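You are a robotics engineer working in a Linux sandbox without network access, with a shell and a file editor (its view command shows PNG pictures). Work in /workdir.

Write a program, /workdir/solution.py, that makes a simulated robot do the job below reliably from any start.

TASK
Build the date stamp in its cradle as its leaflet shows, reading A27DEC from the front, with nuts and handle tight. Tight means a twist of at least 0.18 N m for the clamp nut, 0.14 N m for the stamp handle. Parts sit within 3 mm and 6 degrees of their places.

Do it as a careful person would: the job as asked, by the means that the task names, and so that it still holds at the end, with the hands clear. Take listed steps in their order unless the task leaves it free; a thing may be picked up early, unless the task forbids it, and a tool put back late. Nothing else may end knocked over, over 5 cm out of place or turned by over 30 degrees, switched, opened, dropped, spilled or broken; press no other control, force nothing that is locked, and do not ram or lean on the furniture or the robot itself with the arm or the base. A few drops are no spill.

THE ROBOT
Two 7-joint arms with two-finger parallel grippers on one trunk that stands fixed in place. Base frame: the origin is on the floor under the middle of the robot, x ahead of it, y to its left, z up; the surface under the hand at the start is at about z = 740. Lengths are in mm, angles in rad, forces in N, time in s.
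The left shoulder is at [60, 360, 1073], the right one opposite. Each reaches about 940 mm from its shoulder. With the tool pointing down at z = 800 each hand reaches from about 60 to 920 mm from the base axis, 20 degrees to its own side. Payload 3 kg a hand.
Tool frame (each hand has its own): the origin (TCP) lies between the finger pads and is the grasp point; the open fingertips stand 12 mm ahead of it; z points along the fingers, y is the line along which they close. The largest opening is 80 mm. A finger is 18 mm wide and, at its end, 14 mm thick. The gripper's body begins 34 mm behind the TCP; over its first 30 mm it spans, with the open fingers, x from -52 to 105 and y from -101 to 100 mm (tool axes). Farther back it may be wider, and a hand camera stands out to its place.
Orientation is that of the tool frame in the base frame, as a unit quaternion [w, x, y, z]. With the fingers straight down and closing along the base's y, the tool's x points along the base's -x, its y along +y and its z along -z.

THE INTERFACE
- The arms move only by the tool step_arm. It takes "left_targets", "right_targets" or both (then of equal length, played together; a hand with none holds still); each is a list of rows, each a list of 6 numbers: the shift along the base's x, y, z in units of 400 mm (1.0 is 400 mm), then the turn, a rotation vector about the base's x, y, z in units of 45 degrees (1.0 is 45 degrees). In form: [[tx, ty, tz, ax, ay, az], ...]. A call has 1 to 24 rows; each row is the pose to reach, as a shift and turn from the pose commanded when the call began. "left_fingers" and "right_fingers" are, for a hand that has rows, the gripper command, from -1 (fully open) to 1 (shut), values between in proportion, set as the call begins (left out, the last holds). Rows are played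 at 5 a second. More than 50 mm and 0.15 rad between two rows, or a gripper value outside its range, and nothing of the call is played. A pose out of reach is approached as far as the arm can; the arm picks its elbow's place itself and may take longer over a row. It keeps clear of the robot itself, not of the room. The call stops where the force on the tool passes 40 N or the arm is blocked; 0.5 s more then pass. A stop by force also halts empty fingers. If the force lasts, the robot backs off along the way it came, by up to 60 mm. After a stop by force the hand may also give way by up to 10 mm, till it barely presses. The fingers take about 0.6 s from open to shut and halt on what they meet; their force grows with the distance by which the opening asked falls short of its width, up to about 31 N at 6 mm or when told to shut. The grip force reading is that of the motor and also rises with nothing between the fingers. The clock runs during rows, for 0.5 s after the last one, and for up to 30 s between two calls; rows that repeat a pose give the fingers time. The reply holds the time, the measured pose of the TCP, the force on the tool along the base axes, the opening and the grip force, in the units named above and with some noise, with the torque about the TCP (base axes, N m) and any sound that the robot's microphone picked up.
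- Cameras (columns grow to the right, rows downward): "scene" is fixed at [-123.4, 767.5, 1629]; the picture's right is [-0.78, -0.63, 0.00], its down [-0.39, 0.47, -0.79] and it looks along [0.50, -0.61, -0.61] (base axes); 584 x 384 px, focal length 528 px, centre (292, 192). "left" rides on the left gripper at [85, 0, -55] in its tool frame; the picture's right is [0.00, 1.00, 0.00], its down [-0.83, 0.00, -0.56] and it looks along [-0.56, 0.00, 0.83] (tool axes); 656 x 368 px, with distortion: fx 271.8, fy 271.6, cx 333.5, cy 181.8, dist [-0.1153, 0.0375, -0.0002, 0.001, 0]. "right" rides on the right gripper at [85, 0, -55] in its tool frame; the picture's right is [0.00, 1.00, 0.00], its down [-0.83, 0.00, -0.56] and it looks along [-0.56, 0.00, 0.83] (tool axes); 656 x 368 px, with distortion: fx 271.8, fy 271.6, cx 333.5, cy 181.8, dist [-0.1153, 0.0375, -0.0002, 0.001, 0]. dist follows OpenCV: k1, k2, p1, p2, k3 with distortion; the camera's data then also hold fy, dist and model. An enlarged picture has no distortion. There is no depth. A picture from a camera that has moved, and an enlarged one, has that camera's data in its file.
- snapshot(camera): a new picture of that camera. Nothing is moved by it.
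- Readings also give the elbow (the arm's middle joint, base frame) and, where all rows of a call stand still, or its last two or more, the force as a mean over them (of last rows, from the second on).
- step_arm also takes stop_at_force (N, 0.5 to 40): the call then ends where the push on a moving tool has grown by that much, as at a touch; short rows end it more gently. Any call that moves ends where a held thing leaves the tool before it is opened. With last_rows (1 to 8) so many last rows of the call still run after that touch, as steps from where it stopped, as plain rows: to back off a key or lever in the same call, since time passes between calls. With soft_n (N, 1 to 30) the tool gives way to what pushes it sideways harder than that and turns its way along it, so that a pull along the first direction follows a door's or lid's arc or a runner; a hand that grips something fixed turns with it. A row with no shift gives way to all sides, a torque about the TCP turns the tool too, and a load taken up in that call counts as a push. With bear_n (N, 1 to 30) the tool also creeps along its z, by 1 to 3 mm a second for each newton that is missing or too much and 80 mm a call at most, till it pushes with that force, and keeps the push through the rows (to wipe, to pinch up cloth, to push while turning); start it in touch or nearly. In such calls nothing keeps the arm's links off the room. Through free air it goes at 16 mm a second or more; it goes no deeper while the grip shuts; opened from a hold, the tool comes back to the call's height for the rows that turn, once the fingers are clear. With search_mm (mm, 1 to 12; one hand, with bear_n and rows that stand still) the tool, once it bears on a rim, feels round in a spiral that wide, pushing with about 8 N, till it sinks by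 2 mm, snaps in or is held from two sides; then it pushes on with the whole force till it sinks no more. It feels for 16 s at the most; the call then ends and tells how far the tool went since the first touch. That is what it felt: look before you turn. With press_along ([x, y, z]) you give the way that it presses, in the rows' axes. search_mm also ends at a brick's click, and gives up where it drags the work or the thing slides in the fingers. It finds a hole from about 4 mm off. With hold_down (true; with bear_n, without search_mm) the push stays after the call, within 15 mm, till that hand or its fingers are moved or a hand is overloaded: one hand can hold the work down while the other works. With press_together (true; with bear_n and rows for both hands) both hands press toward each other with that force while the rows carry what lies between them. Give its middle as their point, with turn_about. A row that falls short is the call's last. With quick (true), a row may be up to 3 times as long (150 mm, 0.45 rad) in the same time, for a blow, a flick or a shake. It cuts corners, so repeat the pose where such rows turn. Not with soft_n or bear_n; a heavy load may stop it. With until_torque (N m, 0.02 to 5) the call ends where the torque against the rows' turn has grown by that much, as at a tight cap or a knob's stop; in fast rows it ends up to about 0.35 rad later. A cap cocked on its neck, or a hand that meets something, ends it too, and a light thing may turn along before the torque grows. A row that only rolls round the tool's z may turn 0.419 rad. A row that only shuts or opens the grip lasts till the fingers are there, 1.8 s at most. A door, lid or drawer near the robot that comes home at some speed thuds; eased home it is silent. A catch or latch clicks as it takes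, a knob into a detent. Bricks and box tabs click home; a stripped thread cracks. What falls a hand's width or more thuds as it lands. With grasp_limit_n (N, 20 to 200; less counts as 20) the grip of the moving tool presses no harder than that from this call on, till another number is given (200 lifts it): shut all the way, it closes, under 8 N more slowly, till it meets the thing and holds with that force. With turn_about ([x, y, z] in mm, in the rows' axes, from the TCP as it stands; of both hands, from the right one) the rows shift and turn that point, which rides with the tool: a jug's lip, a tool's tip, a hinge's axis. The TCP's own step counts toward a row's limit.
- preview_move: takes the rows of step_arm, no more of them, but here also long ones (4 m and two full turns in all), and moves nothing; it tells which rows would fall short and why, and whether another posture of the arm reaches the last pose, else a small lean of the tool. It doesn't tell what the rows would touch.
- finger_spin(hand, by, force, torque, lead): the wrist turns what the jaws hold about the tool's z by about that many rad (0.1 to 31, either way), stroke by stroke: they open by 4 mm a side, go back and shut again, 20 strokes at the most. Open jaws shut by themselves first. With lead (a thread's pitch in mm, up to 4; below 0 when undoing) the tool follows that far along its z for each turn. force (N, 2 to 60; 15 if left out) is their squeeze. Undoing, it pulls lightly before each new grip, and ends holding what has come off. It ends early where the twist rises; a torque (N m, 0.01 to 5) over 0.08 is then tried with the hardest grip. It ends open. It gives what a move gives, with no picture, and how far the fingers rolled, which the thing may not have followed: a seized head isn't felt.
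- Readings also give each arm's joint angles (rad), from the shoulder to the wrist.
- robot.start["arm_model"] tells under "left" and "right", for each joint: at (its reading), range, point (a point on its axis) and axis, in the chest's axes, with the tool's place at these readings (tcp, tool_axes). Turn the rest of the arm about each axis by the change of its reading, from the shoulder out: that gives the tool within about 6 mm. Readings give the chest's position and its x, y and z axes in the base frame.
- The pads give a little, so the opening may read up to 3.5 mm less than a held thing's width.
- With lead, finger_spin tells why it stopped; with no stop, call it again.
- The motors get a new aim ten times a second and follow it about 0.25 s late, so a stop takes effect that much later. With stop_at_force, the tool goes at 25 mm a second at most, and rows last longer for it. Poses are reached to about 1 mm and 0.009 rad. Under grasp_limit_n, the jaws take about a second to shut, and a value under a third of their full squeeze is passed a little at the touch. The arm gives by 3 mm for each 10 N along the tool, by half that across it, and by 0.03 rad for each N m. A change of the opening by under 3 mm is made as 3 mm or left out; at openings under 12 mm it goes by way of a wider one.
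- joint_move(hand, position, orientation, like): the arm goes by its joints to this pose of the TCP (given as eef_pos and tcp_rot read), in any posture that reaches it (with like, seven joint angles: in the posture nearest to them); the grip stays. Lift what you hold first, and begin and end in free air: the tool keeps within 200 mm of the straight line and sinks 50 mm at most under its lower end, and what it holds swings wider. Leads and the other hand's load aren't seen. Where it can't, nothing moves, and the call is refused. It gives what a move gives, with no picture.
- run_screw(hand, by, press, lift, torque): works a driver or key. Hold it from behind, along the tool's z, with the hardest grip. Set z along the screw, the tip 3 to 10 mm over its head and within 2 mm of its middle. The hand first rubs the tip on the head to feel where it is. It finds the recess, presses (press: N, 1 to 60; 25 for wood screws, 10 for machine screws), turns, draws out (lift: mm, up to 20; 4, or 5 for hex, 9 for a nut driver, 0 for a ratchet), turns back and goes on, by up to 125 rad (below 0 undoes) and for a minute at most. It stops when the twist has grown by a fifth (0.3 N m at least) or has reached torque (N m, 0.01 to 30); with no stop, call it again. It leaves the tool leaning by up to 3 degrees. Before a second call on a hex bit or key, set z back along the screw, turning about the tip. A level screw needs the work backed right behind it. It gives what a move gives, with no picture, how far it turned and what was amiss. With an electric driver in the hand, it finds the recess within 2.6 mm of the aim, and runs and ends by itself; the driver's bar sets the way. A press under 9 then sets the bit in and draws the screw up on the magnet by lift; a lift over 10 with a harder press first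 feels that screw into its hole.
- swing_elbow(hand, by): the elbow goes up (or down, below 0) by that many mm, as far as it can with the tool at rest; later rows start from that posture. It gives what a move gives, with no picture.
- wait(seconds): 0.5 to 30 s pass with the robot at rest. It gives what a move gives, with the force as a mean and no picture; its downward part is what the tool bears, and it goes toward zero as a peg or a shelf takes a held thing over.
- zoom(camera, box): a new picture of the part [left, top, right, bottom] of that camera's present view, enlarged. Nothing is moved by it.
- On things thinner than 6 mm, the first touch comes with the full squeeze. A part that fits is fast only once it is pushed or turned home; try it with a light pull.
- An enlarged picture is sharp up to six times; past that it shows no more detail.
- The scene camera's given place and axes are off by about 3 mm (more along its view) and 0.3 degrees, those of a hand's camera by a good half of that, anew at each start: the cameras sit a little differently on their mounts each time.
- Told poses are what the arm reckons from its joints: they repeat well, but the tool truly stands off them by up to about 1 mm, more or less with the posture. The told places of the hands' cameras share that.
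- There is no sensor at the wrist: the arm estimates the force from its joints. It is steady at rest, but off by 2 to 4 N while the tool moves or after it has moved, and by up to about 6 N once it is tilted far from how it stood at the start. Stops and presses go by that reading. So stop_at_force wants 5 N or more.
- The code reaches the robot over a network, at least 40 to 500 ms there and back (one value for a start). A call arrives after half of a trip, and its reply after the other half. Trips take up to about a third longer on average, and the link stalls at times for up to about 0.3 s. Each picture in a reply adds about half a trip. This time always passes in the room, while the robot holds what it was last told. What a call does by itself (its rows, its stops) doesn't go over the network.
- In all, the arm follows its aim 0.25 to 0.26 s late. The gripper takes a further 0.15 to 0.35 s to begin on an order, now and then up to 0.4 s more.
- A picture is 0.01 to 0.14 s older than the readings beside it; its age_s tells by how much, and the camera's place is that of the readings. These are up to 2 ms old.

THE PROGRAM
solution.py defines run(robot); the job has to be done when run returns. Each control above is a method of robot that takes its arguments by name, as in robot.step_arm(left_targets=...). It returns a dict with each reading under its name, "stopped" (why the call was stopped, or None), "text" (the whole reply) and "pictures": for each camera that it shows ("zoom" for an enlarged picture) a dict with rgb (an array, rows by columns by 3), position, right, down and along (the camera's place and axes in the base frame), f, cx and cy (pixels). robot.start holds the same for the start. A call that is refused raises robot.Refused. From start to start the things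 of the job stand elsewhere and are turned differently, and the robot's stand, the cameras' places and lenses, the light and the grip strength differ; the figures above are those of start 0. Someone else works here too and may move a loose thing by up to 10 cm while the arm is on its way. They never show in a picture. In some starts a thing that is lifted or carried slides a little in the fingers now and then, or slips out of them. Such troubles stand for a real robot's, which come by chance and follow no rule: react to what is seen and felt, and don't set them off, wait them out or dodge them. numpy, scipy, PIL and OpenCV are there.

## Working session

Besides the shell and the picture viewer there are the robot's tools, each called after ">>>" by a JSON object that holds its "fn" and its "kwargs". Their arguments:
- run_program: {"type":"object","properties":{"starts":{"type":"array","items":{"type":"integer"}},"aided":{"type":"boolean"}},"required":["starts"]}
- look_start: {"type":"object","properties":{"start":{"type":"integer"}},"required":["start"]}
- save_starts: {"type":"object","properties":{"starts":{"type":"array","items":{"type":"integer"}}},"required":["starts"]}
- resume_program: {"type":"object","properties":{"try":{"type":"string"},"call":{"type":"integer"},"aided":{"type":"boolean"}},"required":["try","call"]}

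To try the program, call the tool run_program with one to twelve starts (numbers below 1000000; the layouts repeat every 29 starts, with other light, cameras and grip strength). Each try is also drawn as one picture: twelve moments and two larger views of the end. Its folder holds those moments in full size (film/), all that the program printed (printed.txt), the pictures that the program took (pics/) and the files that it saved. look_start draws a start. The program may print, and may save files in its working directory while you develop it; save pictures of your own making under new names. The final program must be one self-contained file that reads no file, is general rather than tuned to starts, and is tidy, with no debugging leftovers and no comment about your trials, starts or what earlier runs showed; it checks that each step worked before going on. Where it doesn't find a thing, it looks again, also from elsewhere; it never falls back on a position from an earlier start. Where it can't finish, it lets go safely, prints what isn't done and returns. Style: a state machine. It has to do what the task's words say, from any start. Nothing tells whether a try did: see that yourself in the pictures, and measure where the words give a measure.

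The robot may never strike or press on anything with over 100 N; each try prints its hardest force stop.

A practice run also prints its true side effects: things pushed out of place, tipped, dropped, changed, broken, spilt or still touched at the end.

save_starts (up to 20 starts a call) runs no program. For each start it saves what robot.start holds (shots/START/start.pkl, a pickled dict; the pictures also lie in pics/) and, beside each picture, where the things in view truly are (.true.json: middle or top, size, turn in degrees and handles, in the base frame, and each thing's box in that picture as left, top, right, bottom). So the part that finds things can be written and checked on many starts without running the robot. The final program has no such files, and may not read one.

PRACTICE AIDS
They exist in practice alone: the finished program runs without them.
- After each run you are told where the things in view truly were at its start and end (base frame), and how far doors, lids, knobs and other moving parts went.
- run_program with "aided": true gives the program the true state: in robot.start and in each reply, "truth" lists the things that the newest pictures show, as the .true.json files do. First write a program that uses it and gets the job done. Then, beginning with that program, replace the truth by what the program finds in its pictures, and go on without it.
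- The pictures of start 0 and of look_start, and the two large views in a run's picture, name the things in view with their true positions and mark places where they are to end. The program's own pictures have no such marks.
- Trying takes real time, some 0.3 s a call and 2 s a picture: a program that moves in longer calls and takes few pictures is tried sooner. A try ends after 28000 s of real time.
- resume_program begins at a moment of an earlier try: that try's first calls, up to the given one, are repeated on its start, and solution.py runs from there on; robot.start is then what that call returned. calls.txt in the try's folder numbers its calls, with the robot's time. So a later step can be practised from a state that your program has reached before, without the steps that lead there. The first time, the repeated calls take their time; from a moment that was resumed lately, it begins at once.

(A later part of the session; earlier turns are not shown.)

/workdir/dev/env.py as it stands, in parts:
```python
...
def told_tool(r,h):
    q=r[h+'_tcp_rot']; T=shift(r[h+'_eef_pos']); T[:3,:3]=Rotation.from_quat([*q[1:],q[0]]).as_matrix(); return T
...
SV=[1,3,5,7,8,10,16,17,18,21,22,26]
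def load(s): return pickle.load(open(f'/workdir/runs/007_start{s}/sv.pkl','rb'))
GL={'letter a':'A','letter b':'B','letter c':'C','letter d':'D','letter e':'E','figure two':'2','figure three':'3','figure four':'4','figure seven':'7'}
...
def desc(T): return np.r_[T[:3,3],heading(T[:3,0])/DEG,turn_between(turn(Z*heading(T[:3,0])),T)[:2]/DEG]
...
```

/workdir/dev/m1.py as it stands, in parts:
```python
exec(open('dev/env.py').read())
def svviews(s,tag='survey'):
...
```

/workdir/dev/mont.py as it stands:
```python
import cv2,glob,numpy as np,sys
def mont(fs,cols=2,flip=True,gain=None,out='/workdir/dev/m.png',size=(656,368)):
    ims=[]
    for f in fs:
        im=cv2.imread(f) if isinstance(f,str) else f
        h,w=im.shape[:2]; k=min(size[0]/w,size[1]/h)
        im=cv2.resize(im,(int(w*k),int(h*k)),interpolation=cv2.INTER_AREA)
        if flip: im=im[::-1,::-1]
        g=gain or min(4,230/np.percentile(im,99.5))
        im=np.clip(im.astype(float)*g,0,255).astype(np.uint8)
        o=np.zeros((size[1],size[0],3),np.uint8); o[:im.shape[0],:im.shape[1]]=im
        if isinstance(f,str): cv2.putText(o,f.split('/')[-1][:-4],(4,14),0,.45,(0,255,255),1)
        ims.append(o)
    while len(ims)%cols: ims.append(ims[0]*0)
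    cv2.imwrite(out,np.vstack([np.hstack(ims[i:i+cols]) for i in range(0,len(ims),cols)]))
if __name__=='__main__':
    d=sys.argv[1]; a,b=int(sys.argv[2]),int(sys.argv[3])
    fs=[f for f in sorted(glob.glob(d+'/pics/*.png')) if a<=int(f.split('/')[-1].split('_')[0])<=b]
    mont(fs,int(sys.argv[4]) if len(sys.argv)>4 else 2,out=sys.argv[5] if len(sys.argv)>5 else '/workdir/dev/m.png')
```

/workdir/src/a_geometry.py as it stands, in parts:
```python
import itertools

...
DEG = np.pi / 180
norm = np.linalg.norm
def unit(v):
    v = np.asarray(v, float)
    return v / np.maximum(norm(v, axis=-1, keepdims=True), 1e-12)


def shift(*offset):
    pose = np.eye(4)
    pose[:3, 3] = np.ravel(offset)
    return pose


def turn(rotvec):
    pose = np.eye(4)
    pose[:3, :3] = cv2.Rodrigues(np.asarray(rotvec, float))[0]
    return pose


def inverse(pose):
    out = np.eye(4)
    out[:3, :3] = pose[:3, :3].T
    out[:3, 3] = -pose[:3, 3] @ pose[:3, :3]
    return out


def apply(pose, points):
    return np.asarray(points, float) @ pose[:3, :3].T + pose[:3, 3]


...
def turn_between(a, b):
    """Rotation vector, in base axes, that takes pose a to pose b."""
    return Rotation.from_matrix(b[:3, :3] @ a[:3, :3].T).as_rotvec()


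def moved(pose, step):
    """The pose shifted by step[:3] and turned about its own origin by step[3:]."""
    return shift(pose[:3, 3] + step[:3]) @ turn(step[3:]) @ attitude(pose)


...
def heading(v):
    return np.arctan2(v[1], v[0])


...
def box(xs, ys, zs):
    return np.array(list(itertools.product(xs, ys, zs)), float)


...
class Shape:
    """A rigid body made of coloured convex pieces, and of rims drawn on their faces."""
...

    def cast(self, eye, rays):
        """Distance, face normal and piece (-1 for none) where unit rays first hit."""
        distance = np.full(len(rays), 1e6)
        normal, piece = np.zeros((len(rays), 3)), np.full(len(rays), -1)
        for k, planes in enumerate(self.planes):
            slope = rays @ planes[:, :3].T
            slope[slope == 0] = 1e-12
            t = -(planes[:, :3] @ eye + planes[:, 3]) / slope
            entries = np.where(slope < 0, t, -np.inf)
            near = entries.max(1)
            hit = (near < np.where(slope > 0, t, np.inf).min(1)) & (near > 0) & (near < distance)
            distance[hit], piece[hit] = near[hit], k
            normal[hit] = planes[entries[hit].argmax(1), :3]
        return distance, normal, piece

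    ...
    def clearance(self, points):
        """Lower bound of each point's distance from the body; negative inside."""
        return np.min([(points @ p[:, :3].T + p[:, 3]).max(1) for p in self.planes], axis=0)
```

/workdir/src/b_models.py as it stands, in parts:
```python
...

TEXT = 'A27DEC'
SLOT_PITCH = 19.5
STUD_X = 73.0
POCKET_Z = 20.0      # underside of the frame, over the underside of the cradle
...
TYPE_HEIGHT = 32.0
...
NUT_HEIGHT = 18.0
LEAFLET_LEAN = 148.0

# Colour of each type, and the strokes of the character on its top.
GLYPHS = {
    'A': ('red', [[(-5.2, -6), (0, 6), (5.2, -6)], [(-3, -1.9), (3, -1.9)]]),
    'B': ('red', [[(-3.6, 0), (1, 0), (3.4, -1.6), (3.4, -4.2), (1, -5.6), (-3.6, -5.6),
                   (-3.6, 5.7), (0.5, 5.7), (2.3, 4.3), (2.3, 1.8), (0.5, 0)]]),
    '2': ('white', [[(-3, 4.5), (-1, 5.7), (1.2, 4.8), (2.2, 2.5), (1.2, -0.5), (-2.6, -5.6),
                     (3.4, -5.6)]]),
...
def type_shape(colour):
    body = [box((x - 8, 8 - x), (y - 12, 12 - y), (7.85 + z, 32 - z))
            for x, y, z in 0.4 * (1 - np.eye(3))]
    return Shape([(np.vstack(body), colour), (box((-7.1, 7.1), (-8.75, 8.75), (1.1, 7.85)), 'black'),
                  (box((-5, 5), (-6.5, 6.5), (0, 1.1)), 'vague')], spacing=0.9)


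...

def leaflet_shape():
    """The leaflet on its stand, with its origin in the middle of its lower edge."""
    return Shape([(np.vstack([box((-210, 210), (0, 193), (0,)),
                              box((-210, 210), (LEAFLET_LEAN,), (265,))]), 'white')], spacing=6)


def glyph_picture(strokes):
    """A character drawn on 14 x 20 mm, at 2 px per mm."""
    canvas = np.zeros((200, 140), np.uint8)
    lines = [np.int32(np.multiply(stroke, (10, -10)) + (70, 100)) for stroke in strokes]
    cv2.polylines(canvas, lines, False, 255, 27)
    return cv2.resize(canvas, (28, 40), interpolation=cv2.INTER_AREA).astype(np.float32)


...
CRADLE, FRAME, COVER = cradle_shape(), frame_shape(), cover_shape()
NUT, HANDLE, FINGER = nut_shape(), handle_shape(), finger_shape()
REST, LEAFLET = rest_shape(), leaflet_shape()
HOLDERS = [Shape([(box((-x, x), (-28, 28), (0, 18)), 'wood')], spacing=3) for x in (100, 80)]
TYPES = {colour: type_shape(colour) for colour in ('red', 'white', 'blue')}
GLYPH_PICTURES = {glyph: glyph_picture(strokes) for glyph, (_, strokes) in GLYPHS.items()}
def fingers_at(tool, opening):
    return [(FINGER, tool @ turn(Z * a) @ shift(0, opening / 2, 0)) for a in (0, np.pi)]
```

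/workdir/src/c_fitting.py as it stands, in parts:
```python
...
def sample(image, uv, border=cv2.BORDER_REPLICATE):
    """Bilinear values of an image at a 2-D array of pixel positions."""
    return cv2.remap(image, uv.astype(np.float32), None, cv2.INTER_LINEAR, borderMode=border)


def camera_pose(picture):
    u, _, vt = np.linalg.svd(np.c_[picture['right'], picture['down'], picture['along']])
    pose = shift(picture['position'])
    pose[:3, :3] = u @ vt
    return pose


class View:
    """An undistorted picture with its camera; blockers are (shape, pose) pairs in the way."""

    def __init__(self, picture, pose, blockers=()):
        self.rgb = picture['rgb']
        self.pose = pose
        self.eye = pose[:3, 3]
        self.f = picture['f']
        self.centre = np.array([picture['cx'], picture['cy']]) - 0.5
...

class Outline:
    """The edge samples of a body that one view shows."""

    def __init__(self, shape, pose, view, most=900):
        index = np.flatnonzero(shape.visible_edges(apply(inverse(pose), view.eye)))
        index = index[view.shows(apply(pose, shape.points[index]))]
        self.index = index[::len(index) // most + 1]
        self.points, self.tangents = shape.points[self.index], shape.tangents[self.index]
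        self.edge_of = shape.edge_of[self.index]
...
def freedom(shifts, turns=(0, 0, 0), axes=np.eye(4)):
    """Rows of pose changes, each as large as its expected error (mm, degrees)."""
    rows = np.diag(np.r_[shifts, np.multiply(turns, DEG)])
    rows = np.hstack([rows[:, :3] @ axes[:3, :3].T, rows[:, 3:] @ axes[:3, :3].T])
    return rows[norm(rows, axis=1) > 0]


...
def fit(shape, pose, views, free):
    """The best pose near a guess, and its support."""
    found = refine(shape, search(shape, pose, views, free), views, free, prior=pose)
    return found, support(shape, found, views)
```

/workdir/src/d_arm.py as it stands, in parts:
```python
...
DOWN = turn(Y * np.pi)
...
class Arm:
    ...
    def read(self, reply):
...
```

View /workdir/dev/m.png

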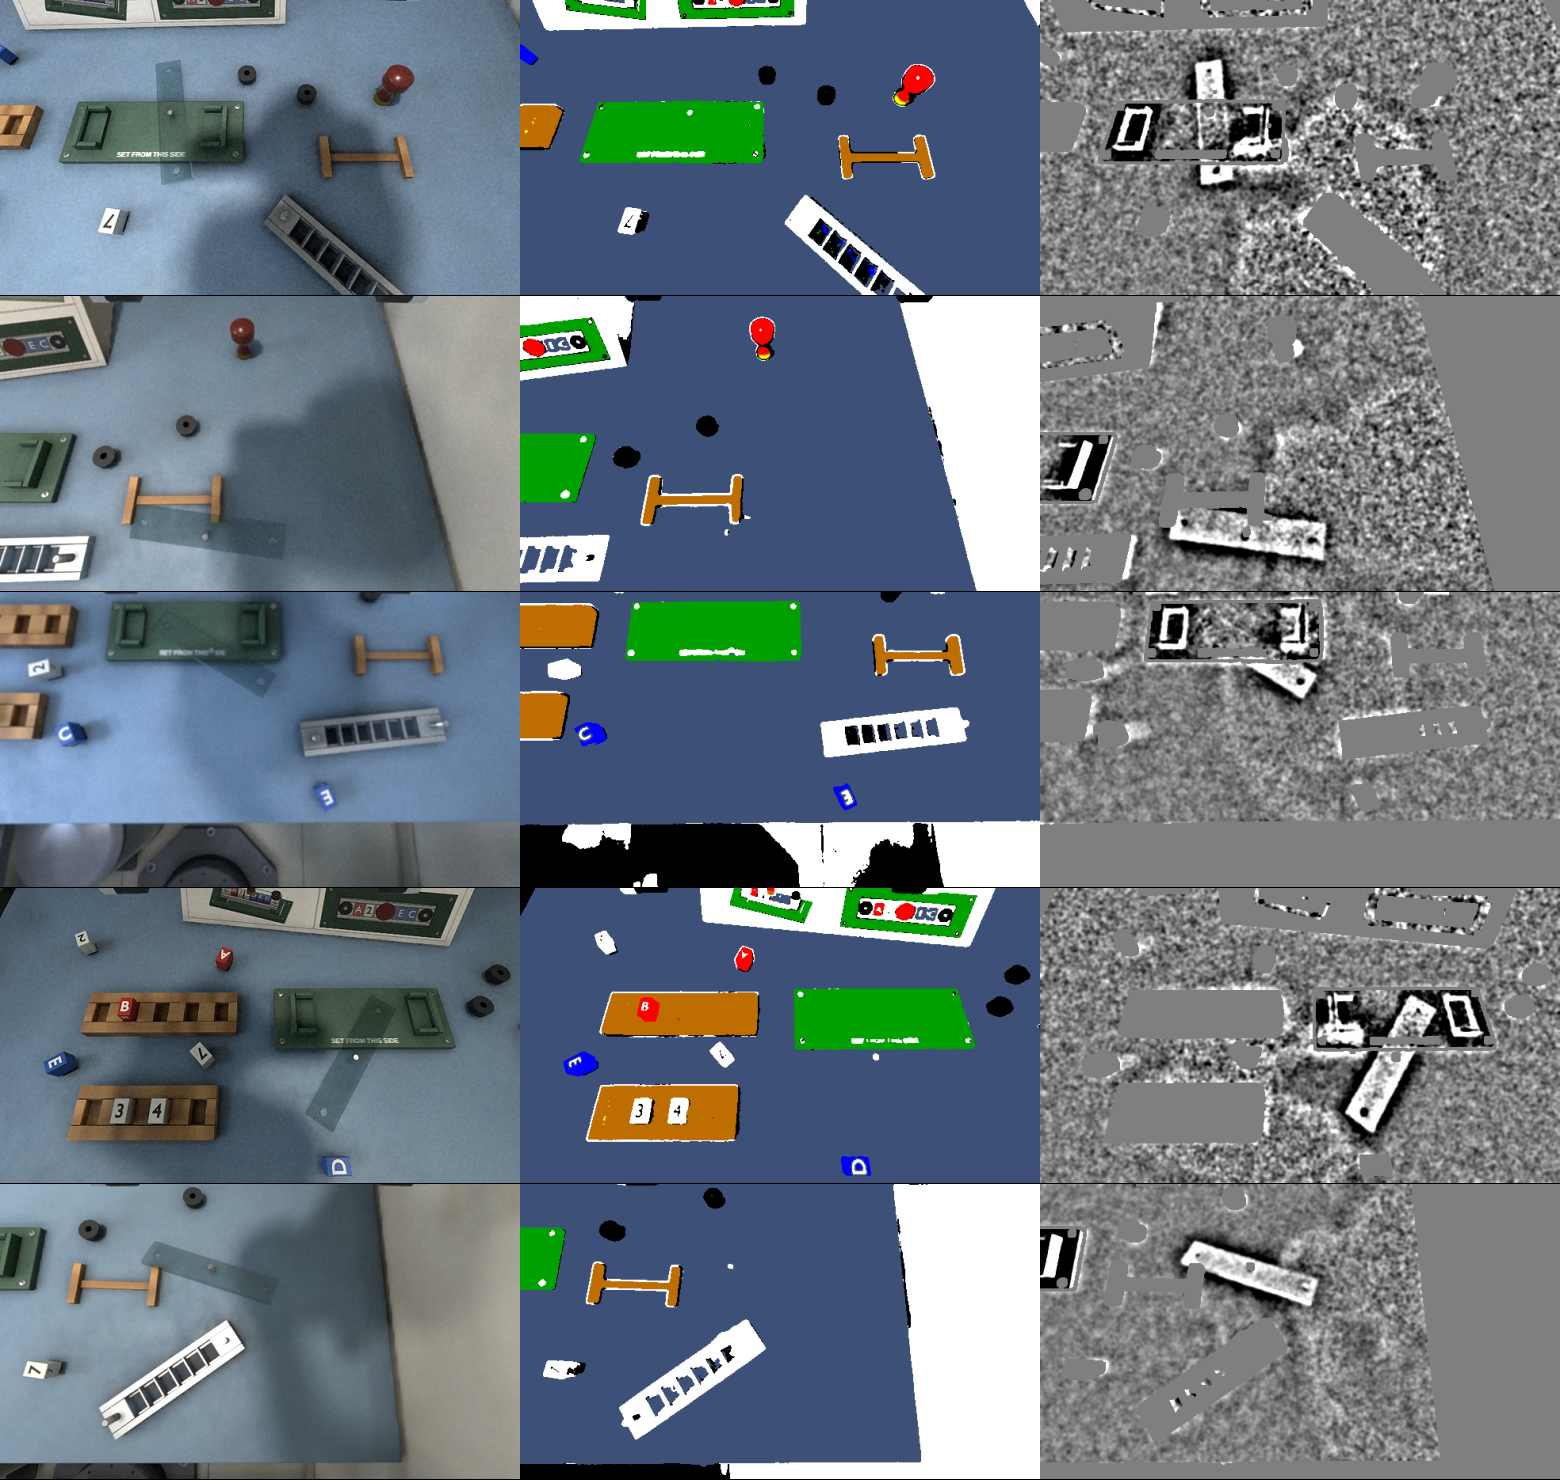

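```bash
cd /workdir && python3 - <<'E'
s=open('src/c_fitting.py').read()
a=s.index('def camera_pose'); b=s.index('class Outline')
open('dev/env.py','a').write(s[a:s.index('class View')])
s=s[:a]+'''class Camera:
    def __init__(self, pose, f, centre, size):
        self.pose, self.eye, self.f = pose, pose[:3, 3], f
        self.centre, self.size = np.asarray(centre), np.asarray(size)

    def project(self, points):
        local = (np.asarray(points) - self.eye) @ self.pose[:3, :3]
        return local[..., :2] / np.maximum(local[..., 2:], 1.0) * self.f + self.centre

    def on_level(self, uv, z):
        flat = (np.asarray(uv) - self.centre) / self.f
        rays = np.concatenate([flat, np.ones_like(flat[..., :1])], -1) @ self.pose[:3, :3].T
        return self.eye + rays * ((z - self.eye[2]) / np.minimum(rays[..., 2:], -0.02))

    def grid(self):
        return np.dstack(np.meshgrid(*map(np.arange, self.size)))

    def inside(self, uv, margin=3):
        return ((uv >= margin) & (uv < self.size - 1 - margin)).all(-1)

    def scale(self, point):
        """Pixels per mm at a point."""
        return self.f / max((point - self.eye) @ self.pose[:3, 2], 1.0)

    def draw(self, shape, pose):
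        """For each pixel, the number of the body's piece that shows there, or -1."""
        canvas = np.full(self.size[::-1], -1, np.int16)
        pieces = [apply(inverse(self.pose) @ pose, points) for points, _ in shape.pieces]
        for k in np.argsort([-norm(points.mean(0)) for points in pieces]):
            ahead = pieces[k][:, 2] > 20
            a, b = pieces[k][ahead, None], pieces[k][~ahead]
            cuts = a + (b - a) * (a[..., 2:] - 20) / (a[..., 2:] - b[:, 2:])
            points = np.vstack([a[:, 0], cuts.reshape(-1, 3)])
            if len(points):
                uv = np.rint(points[:, :2] / points[:, 2:] * self.f + self.centre)
                cv2.fillConvexPoly(canvas, cv2.convexHull(np.int32(uv)), int(k))
        return canvas


class View(Camera):
    """An undistorted picture with its camera; blockers are (shape, pose) pairs in the way."""

    def __init__(self, picture, pose, blockers=()):
        self.rgb = picture['rgb'].astype(np.float32)
        super().__init__(pose, picture['f'], (picture['cx'] - 0.5, picture['cy'] - 0.5),
                         self.rgb.shape[1::-1])
        self.blockers = list(blockers)
        self.tone = blur(np.log(self.rgb + 40), 0.7)
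        self.light = blur(self.rgb, 0.7)
        self.grain = 1.5 * np.median(norm(self.tone[::3, 2:] - self.tone[::3, :-2], axis=2)) / 2
        red, green, blue = cv2.split(np.log(blur(self.rgb, 1) + 4))
        self.tints = np.dstack([red - blue, green - (red + blue) / 2, (red + green + blue) / 3])
        self.paint = {}

    def behind(self, blockers):
        view = copy.copy(self)
        view.blockers = self.blockers + list(blockers)
        return view

    def shows(self, points, margin=3):
        seen = self.inside(self.project(points), margin)
        for shape, pose in self.blockers:
            back = inverse(pose)
            eye = apply(back, self.eye)
            rays = apply(back, points) - eye
            near = seen & (norm(np.cross(unit(rays), shape.middle - eye), axis=1) < shape.radius)
            if near.any():
                seen[near] = shape.cast(eye, unit(rays[near]))[0] > norm(rays[near], axis=1) - 0.5
        return seen

    def sort_colours(self, table_tint):
        """Work out a mask for each colour of part, judged against the table's colour."""
        alike = norm(self.tints[..., :2] - table_tint[:2], axis=2) < 0.1
        if alike.mean() > 0.1:
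            table_tint = np.median(self.tints[alike][::7], axis=0)
        warm, green, light = cv2.split(self.tints - np.float32(table_tint))
        table = (abs(warm + 0.03) < 0.16) & (abs(green) < 0.09) & (light > -0.9)
        light = light - local_mean(light, table, 25)
        grey = (warm > 0.13) & (warm < 0.6) & (green < 0.09)
        black = (light < -0.8) & (warm > -0.25) & (warm < 0.6) & (green < 0.09) | grey & (light < -0.3)
        masks = {'table': table, 'black': black, 'white': grey & (light > -0.6),
                 'green': (green > 0.09) & (warm < 0.6), 'blue': warm < -0.25,
                 'red': (warm > 0.55) & (green < -0.1), 'wood': (warm > 0.6) & (green > -0.1),
                 'brass': (warm > 0.8) & (green > 0.08)}
        self.paint = {colour: np.float32(mask) for colour, mask in masks.items()}
        span = np.clip(14 * self.scale(self.on_level(self.size / 2, TABLE_Z)), 8, 60)
        teal, clear = green - 0.15 * warm - 0.1 * light, 0
        for ground, weight in (('table', 1), ('green', 0.4)):
            mask = cv2.erode(self.paint[ground], np.ones((5, 5)))
            excess = local_mean(teal, mask, 1.2) - local_mean(teal, mask, span)
            clear += weight * mask * np.clip(excess / 0.025, -1, 1)
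        self.paint['clear'] = clear
        return self


'''+s[b:]
s=s.replace('''class Camera:''','''def blur(image, sigma):
    return cv2.GaussianBlur(image, (0, 0), sigma)


def local_mean(image, mask, sigma):
    mask = np.float32(mask)
    return blur(image * mask, sigma) / (blur(mask, sigma) + 1e-4)


class Camera:''')
open('src/c_fitting.py','w').write(s)
s=open('src/a_geometry.py').read()
s=s.replace('import itertools','import copy\nimport itertools')
s=s.replace('''    def cast(self''','''    def bounds(self, margin=0.0):
        return box(*zip(self.corners.min(0) - margin, self.corners.max(0) + margin))

    def cast(self''')
open('src/a_geometry.py','w').write(s)
s=open('src/b_models.py').read()
s=s.replace("TEXT = 'A27DEC'\n","TEXT = 'A27DEC'\nTABLE_Z = 740.0\n").replace("'steel'","'white'").replace("(1.1, 7.85)), 'black')","(1.1, 7.85)), 'rubber')")
s=s.replace('LEAFLET_LEAN = 148.0\n','')
a=s.index('def leaflet_shape'); b=s.index('def glyph_picture')
s=s[:a]+'''def leaflet_shape():
    """The leaflet on its stand, with its origin in the middle of its lower edge."""
    def section(z, depth):
        return box((-210, 210), (0.558 * z, 0.558 * z + depth), (z,))

    return Shape([(np.vstack([section(0, 4), section(50, 4)]), 'print'),
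                  (np.vstack([section(50, 4), section(265, 4)]), 'vague'),
                  (box((-150, 150), (60, 193), (0, 90)), 'vague')], spacing=6)


'''+s[b:]
open('src/b_models.py','w').write(s)
E
cat > src/e_world.py <<'E'
# ---------------------------------------------------------------------------
# What lies on the table, and how it is found in pictures
# ---------------------------------------------------------------------------

class Kind:
    """A sort of thing: its shape, how many there are and the ways that it can lie."""

    def __init__(self, name, shape, colour, count=1, tips=(), symmetry=2):
        self.name, self.shape, self.colour = name, shape, colour
        self.count, self.symmetry = count, symmetry
        self.rests = []
        for tip in (np.zeros(3), *tips):
            lying = turn(tip * DEG)
            centre = apply(lying, Z * shape.middle[2])
            self.rests.append(shift(*-centre[:2], -apply(lying, shape.corners)[:, 2].min()) @ lying)
        self.solid = np.vstack([points for points, paint in shape.pieces if paint != 'vague'])
        self.centre = (self.solid.min(0) + self.solid.max(0)) / 2
        self.radius = norm(self.solid - self.centre, axis=1).max()

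    def attitudes(self):
        """Every way that it can lie, at every yaw that looks different."""
        for rest in self.rests:
            span = 2 * np.pi / (self.symmetry if abs(rest[2, 2]) > 0.99 else 1)
            for yaw in np.linspace(0, span, int(span * min(self.radius, 80) / 5) + 1, endpoint=False):
                yield turn(Z * yaw) @ rest


LEAFLET_KIND = Kind('leaflet', LEAFLET, 'print', symmetry=1)
CRADLE_KIND = Kind('cradle', CRADLE, 'green')
FRAME_KIND = Kind('frame', FRAME, 'white', tips=[90 * X])
COVER_KIND = Kind('cover', COVER, 'clear')
NUT_KIND = Kind('nut', NUT, 'black', 2, [90 * Y, 180 * Y], symmetry=12)
HANDLE_KIND = Kind('handle', HANDLE, 'red', 1, [83.7 * Y, 180 * Y], symmetry=12)
TYPE_KINDS = {colour: Kind('type', shape, colour, sum(c == colour for c, _ in GLYPHS.values()),
                           [90 * Y, 90 * X, 180 * Y]) for colour, shape in TYPES.items()}
KINDS = [LEAFLET_KIND, CRADLE_KIND, *[Kind('holder', shape, 'wood') for shape in HOLDERS],
         Kind('rest', REST, 'wood'), FRAME_KIND, HANDLE_KIND, *TYPE_KINDS.values(), NUT_KIND,
         COVER_KIND]


class Thing:
    def __init__(self, kind, pose, score=0.0):
        self.kind, self.shape, self.pose, self.score = kind, kind.shape, pose, score
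        self.glyph, self.legibility = None, 0.0
        self.fixed = kind in (LEAFLET_KIND, CRADLE_KIND)

    @property
    def centre(self):
        return apply(self.pose, self.kind.centre)

    @property
    def corners(self):
        return apply(self.pose, self.shape.corners)

    def overlaps(self, other):
        return any(a.shape.clearance(apply(inverse(a.pose), [b.centre]))[0] < 2
                   for a, b in ((self, other), (other, self)))

    def read_glyph(self, view):
        """Read a type's character, and turn its pose so that the character is upright."""
        flat = np.dstack(np.meshgrid(np.linspace(-6.75, 6.75, 28), np.linspace(9.75, -9.75, 40), [0]))
        faces = ((shift(0, 0, TYPE_HEIGHT), 1.0), (shift(0, -12, 24.7) @ turn(X * np.pi / 2), 0.64))
        self.glyph, self.legibility = None, 0.0
        for pose, (face, size) in itertools.product((self.pose, self.pose @ turn(Z * np.pi)), faces):
            face = pose @ face
            if unit(view.eye - face[:3, 3]) @ face[:3, 2] < 0.2:
                continue
            patch = sample(view.light, view.project(apply(face, flat * size))).sum(2)
            patch = -patch if self.kind.colour == 'white' else patch
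            for glyph, picture in GLYPH_PICTURES.items():
                match = cv2.matchTemplate(patch, picture[2:-2, 1:-1], cv2.TM_CCOEFF_NORMED).max()
                if GLYPHS[glyph][0] == self.kind.colour and match > max(self.legibility, 0.6):
                    self.glyph, self.legibility, self.pose = glyph, float(match), pose


def proposals(kind, view, paint, spot, reach):
    """Poses on the table near a spot, each with how well it covers its colours; best first."""
    pitch = kind.radius / 30
    margin, half = int(reach / pitch), 60
    height = view.eye[2] - spot[2]
    above = Camera(shift(view.eye) @ DOWN, height / pitch, (0, 0), (2 * half + 1,) * 2)
    above.centre = half - above.project(spot)
    window = Camera(above.pose, above.f, above.centre + margin, above.size + 2 * margin)
    uv = view.project(window.on_level(window.grid(), spot[2]))
    colours = [colour for colour in paint if colour in kind.shape.colours]
    evidence = np.dstack([sample(paint[colour], uv, cv2.BORDER_CONSTANT) for colour in colours])
    owns = kind.shape.colours[:, None] == np.array(colours)
    found = []
    for lying in kind.attitudes():
        centre = apply(lying, kind.centre)
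        level = TABLE_Z + centre[2]
        pose = shift(above.on_level((half, half), level) - centre) @ lying
        drawn = above.draw(kind.shape, pose)
        inner = np.float32(owns[drawn])
        rim = cv2.dilate(inner.max(2), np.ones((9, 9))) * (drawn < 0)
        template = inner / max(inner.sum(), 1) - 0.6 * rim[..., None] / max(rim.sum(), 1)
        _, score, _, at = cv2.minMaxLoc(cv2.matchTemplate(evidence, template, cv2.TM_CCORR))
        found.append((score, shift(window.on_level(np.add(at, half), level) - centre) @ lying))
    return sorted(found, key=lambda proposal: -proposal[0])


def likely_poses(kind, view, paint, spot, reach):
    """The few clearly different poses that a patch of colour suggests."""
    found = proposals(kind, view, paint, spot, reach)
    least = max(0.25 if kind is COVER_KIND else 0.42, found[0][0] - 0.12)
    poses = []
    for score, pose in found:
        if score > least and all(norm(turn_between(pose, other)) > 0.5 for other in poses):
            poses.append(pose)
    return poses[:6]


def best_fit(kind, guesses, views):
    """The thing that the views bear out best, starting from rough poses."""
    things = []
    for guess in guesses:
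        slack = 1.2 + kind.radius / 40
        sight = np.r_[unit(views[0].eye - apply(guess, kind.centre)), 0, 0, 0]
        free = np.vstack([freedom((slack, slack, 0), (0, 0, 2 + 70 / kind.radius)), 3 * sight])
        starts = [guess]
        if kind is COVER_KIND:
            free = np.vstack([free, 6 * sight, freedom((0, 0, 0), (8, 4, 0), guess)])
            starts = [moved(guess, 8 * sight) @ turn(X * roll * DEG) for roll in (0, -20, 20)]
        for start in starts:
            thing = Thing(kind, *fit(kind.shape, start, views, free))
            if kind.name == 'type':
                thing.read_glyph(views[0])
            things.append(thing)
    return max(things, key=merit, default=None)


def merit(thing):
    sunk = max(0, TABLE_Z - 2.5 - thing.corners[:, 2].min())
    return thing.score + 0.25 * thing.legibility + 0.04 * thing.pose[2, 2] - 0.02 * sunk


class World:
    def __init__(self):
        self.things = []
        self.table = None

    def all_of(self, kind):
        return [thing for thing in self.things if thing.kind is kind]

    def map_table(self, views):
        points = []
        for view in views:
            bare = cv2.morphologyEx(np.uint8(view.paint['table']), cv2.MORPH_OPEN, np.ones((15, 15)))
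            contours = cv2.findContours(bare, cv2.RETR_EXTERNAL, cv2.CHAIN_APPROX_SIMPLE)[0]
            if contours:
                points.append(view.on_level(max(contours, key=cv2.contourArea)[:, 0], TABLE_Z))
        self.table = ConvexHull(np.vstack(points)[:, :2]).equations

    def inland(self, points):
        """How far points lie inside the table's edge."""
        return -(points[..., :2] @ self.table[:, :2].T + self.table[:, 2]).max(-1)

    def among(self, view, thing):
        """The view with everything opaque but this thing in the way."""
        return view.behind((other.shape, other.pose) for other in self.things
                           if other is not thing and other.kind is not COVER_KIND)

    def is_gone(self, thing, view):
        """Whether a view has a thing's place in plain sight, and its colour is not there."""
        if thing.fixed or thing.kind is COVER_KIND:
            return False
        if not self.among(view, thing).shows(apply(thing.pose, thing.shape.bounds(-2)), 12).all():
            return False
        own = thing.shape.colours[view.draw(thing.shape, thing.pose)] == thing.kind.colour
        return view.paint[thing.kind.colour][own].mean() < 0.4

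    def study(self, views):
        """Forget what has gone from its place, and look for whatever is missing."""
        self.things = [thing for thing in self.things
                       if not any(self.is_gone(thing, view) for view in views)]
        if len(self.things) == sum(kind.count for kind in KINDS):
            return
        paints = [self.paint_on_table(view) for view in views]
        for thing in self.things:
            self.explain(thing, views, paints)
        for kind in KINDS:
            if len(self.all_of(kind)) == kind.count:
                continue
            found = [thing for view, paint in zip(views, paints)
                     for thing in self.candidates(kind, view, paint)]
            for thing in sorted(found, key=merit, reverse=True):
                if len(self.all_of(kind)) < kind.count and not any(map(thing.overlaps, self.things)):
                    self.things.append(thing)
                    self.explain(thing, views, paints)

    def paint_on_table(self, view):
        """A view's colour masks without the room and the fingers."""
        inland = self.inland(view.on_level(view.grid()[::4, ::4], TABLE_Z))
        inland = cv2.resize(np.float32(inland), tuple(view.size))
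        free = np.all([view.draw(*blocker) < 0 for blocker in view.blockers], axis=0)
        paint = {colour: mask * (free & (inland > -12)) for colour, mask in view.paint.items()}
        paint['print'] = (1 - view.paint['table']) * (free & (inland > 5))
        return paint

    @staticmethod
    def explain(thing, views, paints):
        """Rub out of the masks what a known thing accounts for."""
        for view, paint in zip(views, paints):
            covered = cv2.dilate(np.uint8(view.draw(thing.shape, thing.pose) >= 0), np.ones((5, 5)))
            bears_others = thing.kind.colour in ('wood', 'green', 'clear')
            for colour in [thing.kind.colour] if bears_others else paint:
                paint[colour] *= 1 - covered

    def candidates(self, kind, view, paint):
        """Things of a kind that the patches of its colour may be."""
        scale = view.scale(view.on_level(view.size / 2, TABLE_Z))
        width = int(scale * np.clip(kind.radius / 4, 12, 40))
        patches = cv2.blur(paint[kind.colour], (width, width))
        for _ in range(kind.count + 4):
            _, fill, _, at = cv2.minMaxLoc(patches)
            if fill < 0.4:
                return
            spot = view.on_level(at, TABLE_Z + 15)
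            cv2.circle(patches, at, int(0.8 * kind.radius * view.scale(spot)), 0, -1)
            guesses = [pose for pose in likely_poses(kind, view, paint, spot, kind.radius)
                       if view.shows(apply(pose, kind.solid)).mean() > 0.8]
            thing = best_fit(kind, guesses, [self.among(view, None)])
            if thing and thing.score > 0.25:
                patches[view.draw(thing.shape, thing.pose) >= 0] = 0
                yield thing


E
cat > dev/w1.py <<'E'
exec(open('dev/env.py').read())
def table_tint(views):
    tints=np.vstack([v.tints[::6,::6].reshape(-1,3) for v in views]); ref=np.median(tints,0)
    for _ in range(4): ref=np.median(tints[norm(tints[:,:2]-ref[:2],axis=1)<.1],0)
    return ref
def svviews(s):
    d=load(s); E=[e for e in d['shots'] if e['tag']=='survey']
    vs=[View(e['c'],camera_pose(e['c']),fingers_at(told_tool(e['r'],e['h']),80)) for e in E]
    for h in ('left','right'):
        mine=[v for v,e in zip(vs,E) if e['h']==h]; t=table_tint(mine)
        for v in mine: v.sort_colours(t)
    return vs,d['truth']
def compare(w,truth,verbose=False):
    out=[]; left=list(w.things); sc={}
    for t in truth:
        n=t['name'].split()[-1]; c=[x for x in left if x.kind.name==n]
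        d=[norm(apply(x.pose,x.shape.middle)-t['centre']) for x in c]
        if not c or min(d)>30: out.append('MISSING '+t['name']); continue
        x=c[int(np.argmin(d))]; left.remove(x); tilt=np.arccos(np.clip(x.pose[2,2],-1,1))/DEG
        per=360 if n in('type','leaflet') else 30 if n=='nut' else 180
        dy=0 if n=='handle' else (heading(x.pose[:3,0])/DEG-t['yaw']+per/2)%per-per/2
        bad=n=='type' and x.glyph!=GL[t['name'][:-5]]; sc[n]=min(sc.get(n,1),round(x.score,2))
        if verbose or bad or min(d)>7 or abs(dy)>6 or abs(tilt-t['tilt'])>6: out.append('%s %s d=%.0f yaw%+.0f tilt %.0f/%d s=%.2f'%(t['name'],x.glyph or '',min(d),dy,tilt,t['tilt'],x.score))
    out+=['FALSE %s %s %.2f'%(x.kind.name,x.centre,x.score) for x in left]
    return '; '.join(out)+' | '+' '.join('%s%.2f'%(k[:3],v) for k,v in sorted(sc.items()))
if __name__=='__main__':
  for s in list(map(int,sys.argv[1:])) or SV:
    t0=time.time(); vs,tr=svviews(s); w=World(); w.map_table(vs); w.study(vs)
    print(s,'%.0fs'%(time.time()-t0),compare(w,tr),flush=True)
  mont([draw(v,[(t.shape,t.pose) for t in w.things],1) for v in vs],2,gain=1)
E
OMP_NUM_THREADS=1 python3 dev/w1.py 1 7 10
```

```text
1 76s letter d type  d=4 yaw-178 tilt 180/0 s=0.72; MISSING letter e type; letter c type  d=3 yaw+2 tilt 180/0 s=0.66; MISSING clear cover; clamp nut  d=4 yaw-7 tilt 0/0 s=0.83; MISSING figure three type; MISSING figure four type; figure holder  d=21 yaw-0 tilt 0/0 s=0.68; MISSING letter b type; MISSING letter holder; FALSE leaflet [728.08  97.   764.99] 0.54; FALSE type [ 487.9  -160.53  756.62] 0.58; FALSE type [ 936.02 -191.45  756.45] 0.57; FALSE cover [ 697.42 -121.12  756.29] 0.30 | fra0.75 han0.76 hol0.68 nut0.77 res0.70 typ0.64
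7 100s MISSING figure two type; MISSING figure seven type; letter d type  d=5 yaw+178 tilt 180/0 s=0.64; letter e type  d=5 yaw+178 tilt 180/0 s=0.61; MISSING letter c type; clear cover  d=4 yaw-0 tilt 11/28 s=0.65; clamp nut  d=5 yaw-15 tilt 0/0 s=0.79; MISSING letter b type; MISSING figure three type; MISSING figure four type; MISSING letter holder; MISSING figure holder; MISSING date stamp leaflet; FALSE leaflet [461.44 307.74 765.29] 0.68; FALSE cradle [684.23 -75.52 757.85] 0.70; FALSE type [861.1  -66.21 751.98] 0.58; FALSE type [674.97  97.59 756.33] 0.64; FALSE type [671.25 271.52 756.37] 0.53; FALSE type [687.26 276.55 756.87] 0.49; FALSE type [685.62 131.74 752.02] 0.49; FALSE type [455.43  83.37 752.05] 0.47 | cov0.65 fra0.71 han0.72 nut0.71 res0.74 typ0.61
10 59s letter d type  d=3 yaw+178 tilt 180/0 s=0.59; letter e type  d=8 yaw-179 tilt 180/0 s=0.55; letter c type  d=2 yaw-2 tilt 180/0 s=0.52; MISSING clear cover; clamp nut  d=3 yaw-12 tilt 0/0 s=0.73; MISSING figure four type; MISSING figure three type; MISSING letter b type; FALSE cradle [636.05 -74.29 757.2 ] 0.60; FALSE type [ 598.05 -170.35  756.49] 0.51; FALSE type [598.83 -48.08 756.53] 0.40 | fra0.65 han0.65 hol0.84 lea0.82 nut0.73 res0.77 typ0.52
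```

```bash
cd /workdir && python3 - <<'E'
s=open('src/c_fitting.py').read()
s=s.replace("'brass': (warm > 0.8) & (green > 0.08)}","'brass': (warm > 0.8) & (green > 0.08), 'rubber': (light < -0.5) & (warm > 0)}")
open('src/c_fitting.py','w').write(s)
s=open('src/e_world.py').read()
s=s.replace('''                       if view.shows(apply(pose, kind.solid)).mean() > 0.8]''','''                       if view.shows(apply(pose, kind.solid)).mean() > 0.8
                       and (kind is COVER_KIND or bare_share(kind.shape, pose, view) < 0.3)]''')
s=s.replace('''def best_fit''','''def bare_share(shape, pose, view):
    """How much of a body's silhouette shows bare table."""
    covered = view.draw(shape, pose) >= 0
    return view.paint['table'][covered].sum() / max(covered.sum(), 1)


def best_fit''')
open('src/e_world.py','w').write(s)
s=open('dev/w1.py').read()
s=s.replace("for x in left]\n","for x in left if x.kind.name not in('cradle','leaflet')]+['%s %s %.2f'%(x.kind.name[:3],desc(x.pose)[:4].round(),x.score) for x in left if x.kind.name in('cradle','leaflet')]\n")
open('dev/w1.py','w').write(s)
E
export OMP_NUM_THREADS=1; python3 -m cProfile -s cumtime dev/w1.py 7 | cut -c1-600 | head -36
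```

```text
7 87s MISSING figure two type; MISSING figure seven type; MISSING letter c type; clear cover  d=4 yaw-0 tilt 11/28 s=0.65; clamp nut  d=5 yaw-15 tilt 0/0 s=0.79; MISSING figure three type; MISSING figure four type; MISSING letter holder; MISSING figure holder; MISSING date stamp leaflet; FALSE type [675.31  97.63 756.37] 0.67; FALSE type [671.64 126.83 756.46] 0.59; FALSE type [668.35 224.11 756.41] 0.54; FALSE type [671.19 205.43 756.64] 0.53; FALSE type [459.46  81.49 756.52] 0.49; lea [445. 308. 740. -90.] 0.68; cra [684. -76. 743.  90.] 0.70 | cov0.65 fra0.71 han0.72 nut0.71 res0.74 typ0.6
         18333472 function calls (18315037 primitive calls) in 88.204 seconds

   Ordered by: cumulative time

   ncalls  tottime  percall  cumtime  percall filename:lineno(function)
    533/1    0.009    0.000   88.205   88.205 {built-in method builtins.exec}
        1    0.005    0.005   88.205   88.205 w1.py:1(<module>)
        1    0.002    0.002   86.019   86.019 e_world.py:178(study)
      210    0.038    0.000   85.716    0.408 e_world.py:215(candidates)
      344    0.014    0.000   56.837    0.165 e_world.py:102(likely_poses)
      344    3.786    0.011   55.779    0.162 e_world.py:76(proposals)
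    29699   37.481    0.001   37.481    0.001 {matchTemplate}
      344    0.017    0.000   28.153    0.082 e_world.py:119(best_fit)
      636    0.016    0.000   26.649    0.042 c_fitting.py:247(fit)
     3943    0.116    0.000   15.335    0.004 c_fitting.py:117(__init__)
     3807    0.016    0.000   14.964    0.004 c_fitting.py:174(outlines)
      636    3.314    0.005   12.206    0.019 c_fitting.py:186(search)
      636    0.197    0.000   11.290    0.018 c_fitting.py:217(refine)
   597827   11.170    0.000   11.170    0.000 {method 'reduce' of 'numpy.ufunc' objects}
     3943    0.352    0.000    9.682    0.002 a_geometry.py:137(visible_edges)
    11007    3.807    0.000    8.624    0.001 a_geometry.py:122(cast)
    24950    2.645    0.000    7.202    0.000 c_fitting.py:43(draw)
    78292    0.066    0.000    6.715    0.000 {method 'max' of 'numpy.ndarray' objects}
    78347    0.038    0.000    6.649    0.000 _methods.py:41(_amax)
     4799    0.498    0.000    5.615    0.001 c_fitting.py:78(shows)
      636    0.013    0.000    3.137    0.005 c_fitting.py:237(support)
    54696    0.861    0.000    2.757    0.000 numeric.py:1556(cross)
     2532    0.136    0.000    2.637    0.001 c_fitting.py:152(match)
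     6330    0.675    0.000    2.630    0.000 c_fitting.py:131(steps)
   275642    0.993    0.000    2.557    0.000 _linalg.py:2623(norm)
    45372    0.028    0.000    2.260    0.000 {method 'min' of 'numpy.ndarray' objects}
     3798    0.103    0.000    2.241    0.001 c_fitting.py:145(ridges)
    45427    0.018    0.000    2.232    0.000 _methods.py:45(_amin)
       72    0.004    0.000    1.818    0.025 __init__.py:1(<module>)
   164196    0.458    0.000    1.682    0.000 numeric.py:1482(moveaxis)
```

View /workdir/dev/m.png

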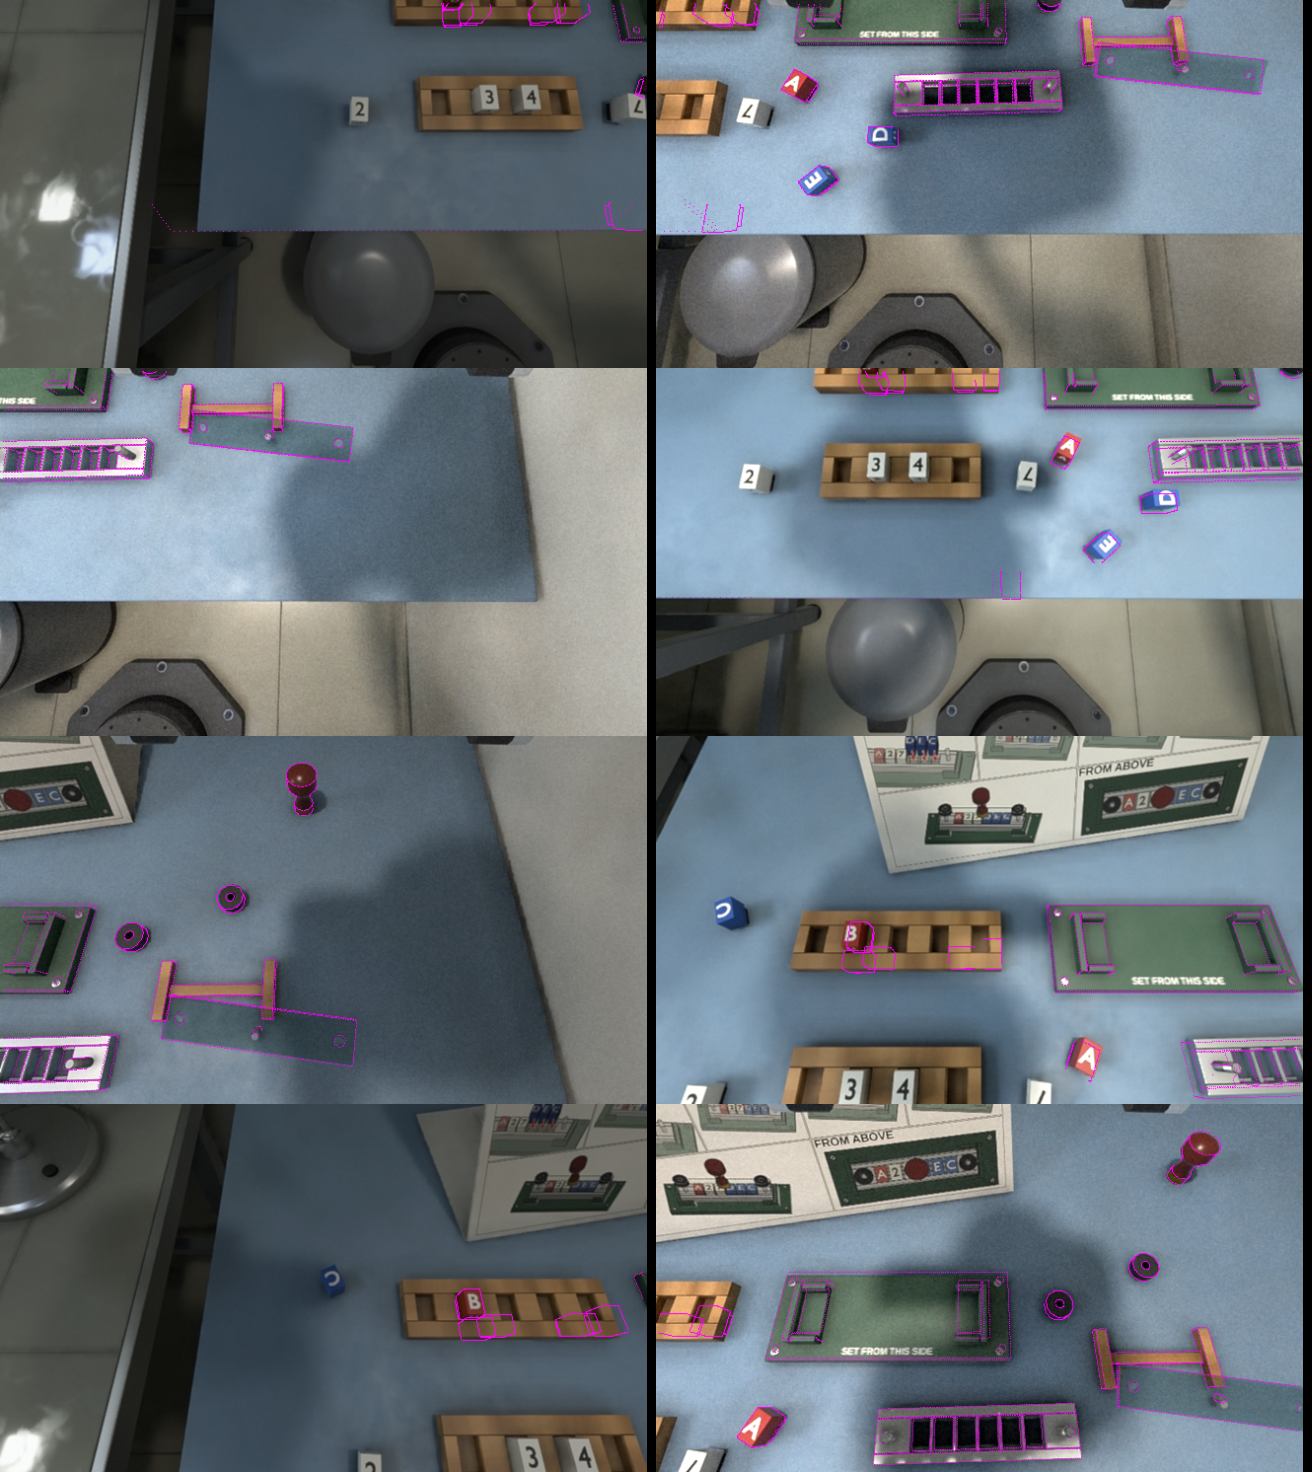

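```bash
cd /workdir && python3 - <<'E'
s=open('src/b_models.py').read()
a=s.index('    def section'); b=s.index('def glyph_picture')
s=s[:a]+'''    def wedge(*corners):
        return np.array([(x, y, z) for x in (-210, 210) for y, z in corners], float)

    return Shape([(wedge((0, 0), (28, 50), (28, 0)), 'print'),
                  (wedge((28, 0), (28, 50), (148, 265), (193, 0)), 'vague')], spacing=6)


'''+s[b:]
open('src/b_models.py','w').write(s)
s=open('src/e_world.py').read()
s=s.replace('''    pitch = kind.radius / 30
    margin, half = int(reach / pitch), 60''','''    pitch = 1 + kind.radius / 40
    margin, half = int(reach / pitch), int((1.15 * kind.radius + 18) / pitch)''').replace("np.ones((9, 9))","np.ones((7, 7))")
s=s.replace('''                       if view.shows(apply(pose, kind.solid)).mean() > 0.8
                       and (kind is COVER_KIND or bare_share(kind.shape, pose, view) < 0.3)]''','''                       if view.shows(apply(pose, kind.solid)).mean() > kind.least_shown]''')
s=s.replace('''        self.radius = norm(self.solid''','''        self.least_shown = 0.4 if shape is LEAFLET else 0.8
        self.radius = norm(self.solid''')
a=s.index('def bare_share'); b=s.index('def best_fit')
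s=s[:a]+'''def bare_share(thing, views):
    """How much of an opaque thing's silhouettes shows bare table."""
    bare = [view.paint['table'][view.draw(thing.shape, thing.pose) >= 0] for view in views]
    return 0 if thing.kind is COVER_KIND else np.concatenate(bare + [[0]]).mean()


'''+s[b:]
s=s.replace("for thing in self.candidates(kind, view, paint)]","for thing in self.candidates(kind, view, paint)\n                     if bare_share(thing, views) < 0.1 + 8 / kind.radius]")
s=s.replace("spot, kind.radius)\n","spot, 0.9 * kind.radius)\n")
open('src/e_world.py','w').write(s)
E
export OMP_NUM_THREADS=1; (python3 dev/w1.py 1 3 5 > /tmp/a & python3 dev/w1.py 7 8 10 >/tmp/b; wait; cat /tmp/a /tmp/b)
```

```text
1 59s MISSING type frame; clear cover  d=6 yaw-0 tilt 20/0 s=0.70; clamp nut  d=5 yaw+8 tilt 0/0 s=0.68; MISSING figure three type; MISSING figure four type; MISSING letter b type; FALSE frame [ 925.81 -107.91  759.9 ] 0.41; FALSE type [ 487.9  -160.5   756.68] 0.58; FALSE type [ 627.27 -176.65  756.63] 0.55; cra [737. -24. 740.  90.] 0.69 | cov0.70 han0.76 hol0.82 nut0.68 res0.70 typ0.64
3 49s clamp nut  d=3 yaw+11 tilt 180/0 s=0.60; clamp nut  d=2 yaw-10 tilt 0/0 s=0.81; MISSING figure four type; MISSING figure three type; MISSING letter b type; FALSE type [439.41  87.55 756.51] 0.37; FALSE type [ 439.45 -165.55  756.5 ] 0.37; lea [865. -96. 741. -88.] 0.93; cra [686. -26. 738.  90.] 0.59 | cov0.72 fra0.78 han0.69 hol0.62 nut0.60 res0.76 typ0.63
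5 53s MISSING type frame; MISSING figure four type; MISSING figure three type; MISSING letter b type; FALSE frame [914.47 -73.35 761.96] 0.37; FALSE type [627.41 -64.31 756.46] 0.64; FALSE type [ 590.77 -142.72  756.58] 0.63; cra [734.  23. 742.  90.] 0.70 | cov0.61 han0.77 hol0.87 nut0.76 res0.83 typ0.65
7 78s MISSING type frame; MISSING figure two type; MISSING figure seven type; MISSING letter c type; clear cover  d=3 yaw+0 tilt 12/28 s=0.66; MISSING clamp nut; clamp nut  d=3 yaw-14 tilt 0/0 s=0.67; MISSING figure three type; MISSING figure four type; MISSING letter holder; MISSING figure holder; MISSING date stamp leaflet; FALSE frame [603.21 187.53 759.59] 0.57; FALSE type [ 596.95 -228.6   756.38] 0.73; FALSE type [ 574.56 -229.24  756.59] 0.72; FALSE type [675.31  97.58 756.34] 0.68; FALSE type [571.21 -88.47 756.59] 0.63; FALSE type [455.82 470.41 756.57] 0.58; FALSE nut [ 583.19 -166.07  753.61] 0.59; lea [ 442. -347.  740.   90.] 0.64; cra [684. -76. 743.  90.] 0.70 | cov0.66 han0.72 nut0.67 res0.74 typ0.65
8 58s MISSING type frame; clear cover  d=9 yaw+0 tilt 2/0 s=0.65; clamp nut  d=2 yaw-8 tilt 0/0 s=0.70; clamp nut  d=5 yaw-12 tilt 90/0 s=0.54; MISSING figure four type; MISSING figure three type; MISSING letter b type; FALSE frame [469.26 181.48 760.24] 0.37; FALSE type [940.11 -55.44 752.05] 0.32; FALSE type [871.14 -75.45 748.32] 0.56; FALSE type [ 928.6  -147.32  752.  ] 0.56; cra [735.  25. 739.  90.] 0.63 | cov0.65 han0.72 hol0.83 nut0.54 res0.76 typ0.67
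10 49s MISSING clear cover; clamp nut  d=5 yaw+5 tilt 90/0 s=0.64; clamp nut  d=5 yaw-8 tilt 90/0 s=0.45; MISSING figure four type; MISSING figure three type; MISSING letter b type; FALSE type [598.84 -48.82 756.67] 0.41; FALSE type [ 390.85 -163.84  756.49] 0.37; cra [636. -74. 742.  90.] 0.60 | fra0.65 han0.65 hol0.84 lea0.86 nut0.45 res0.77 typ0.61
```

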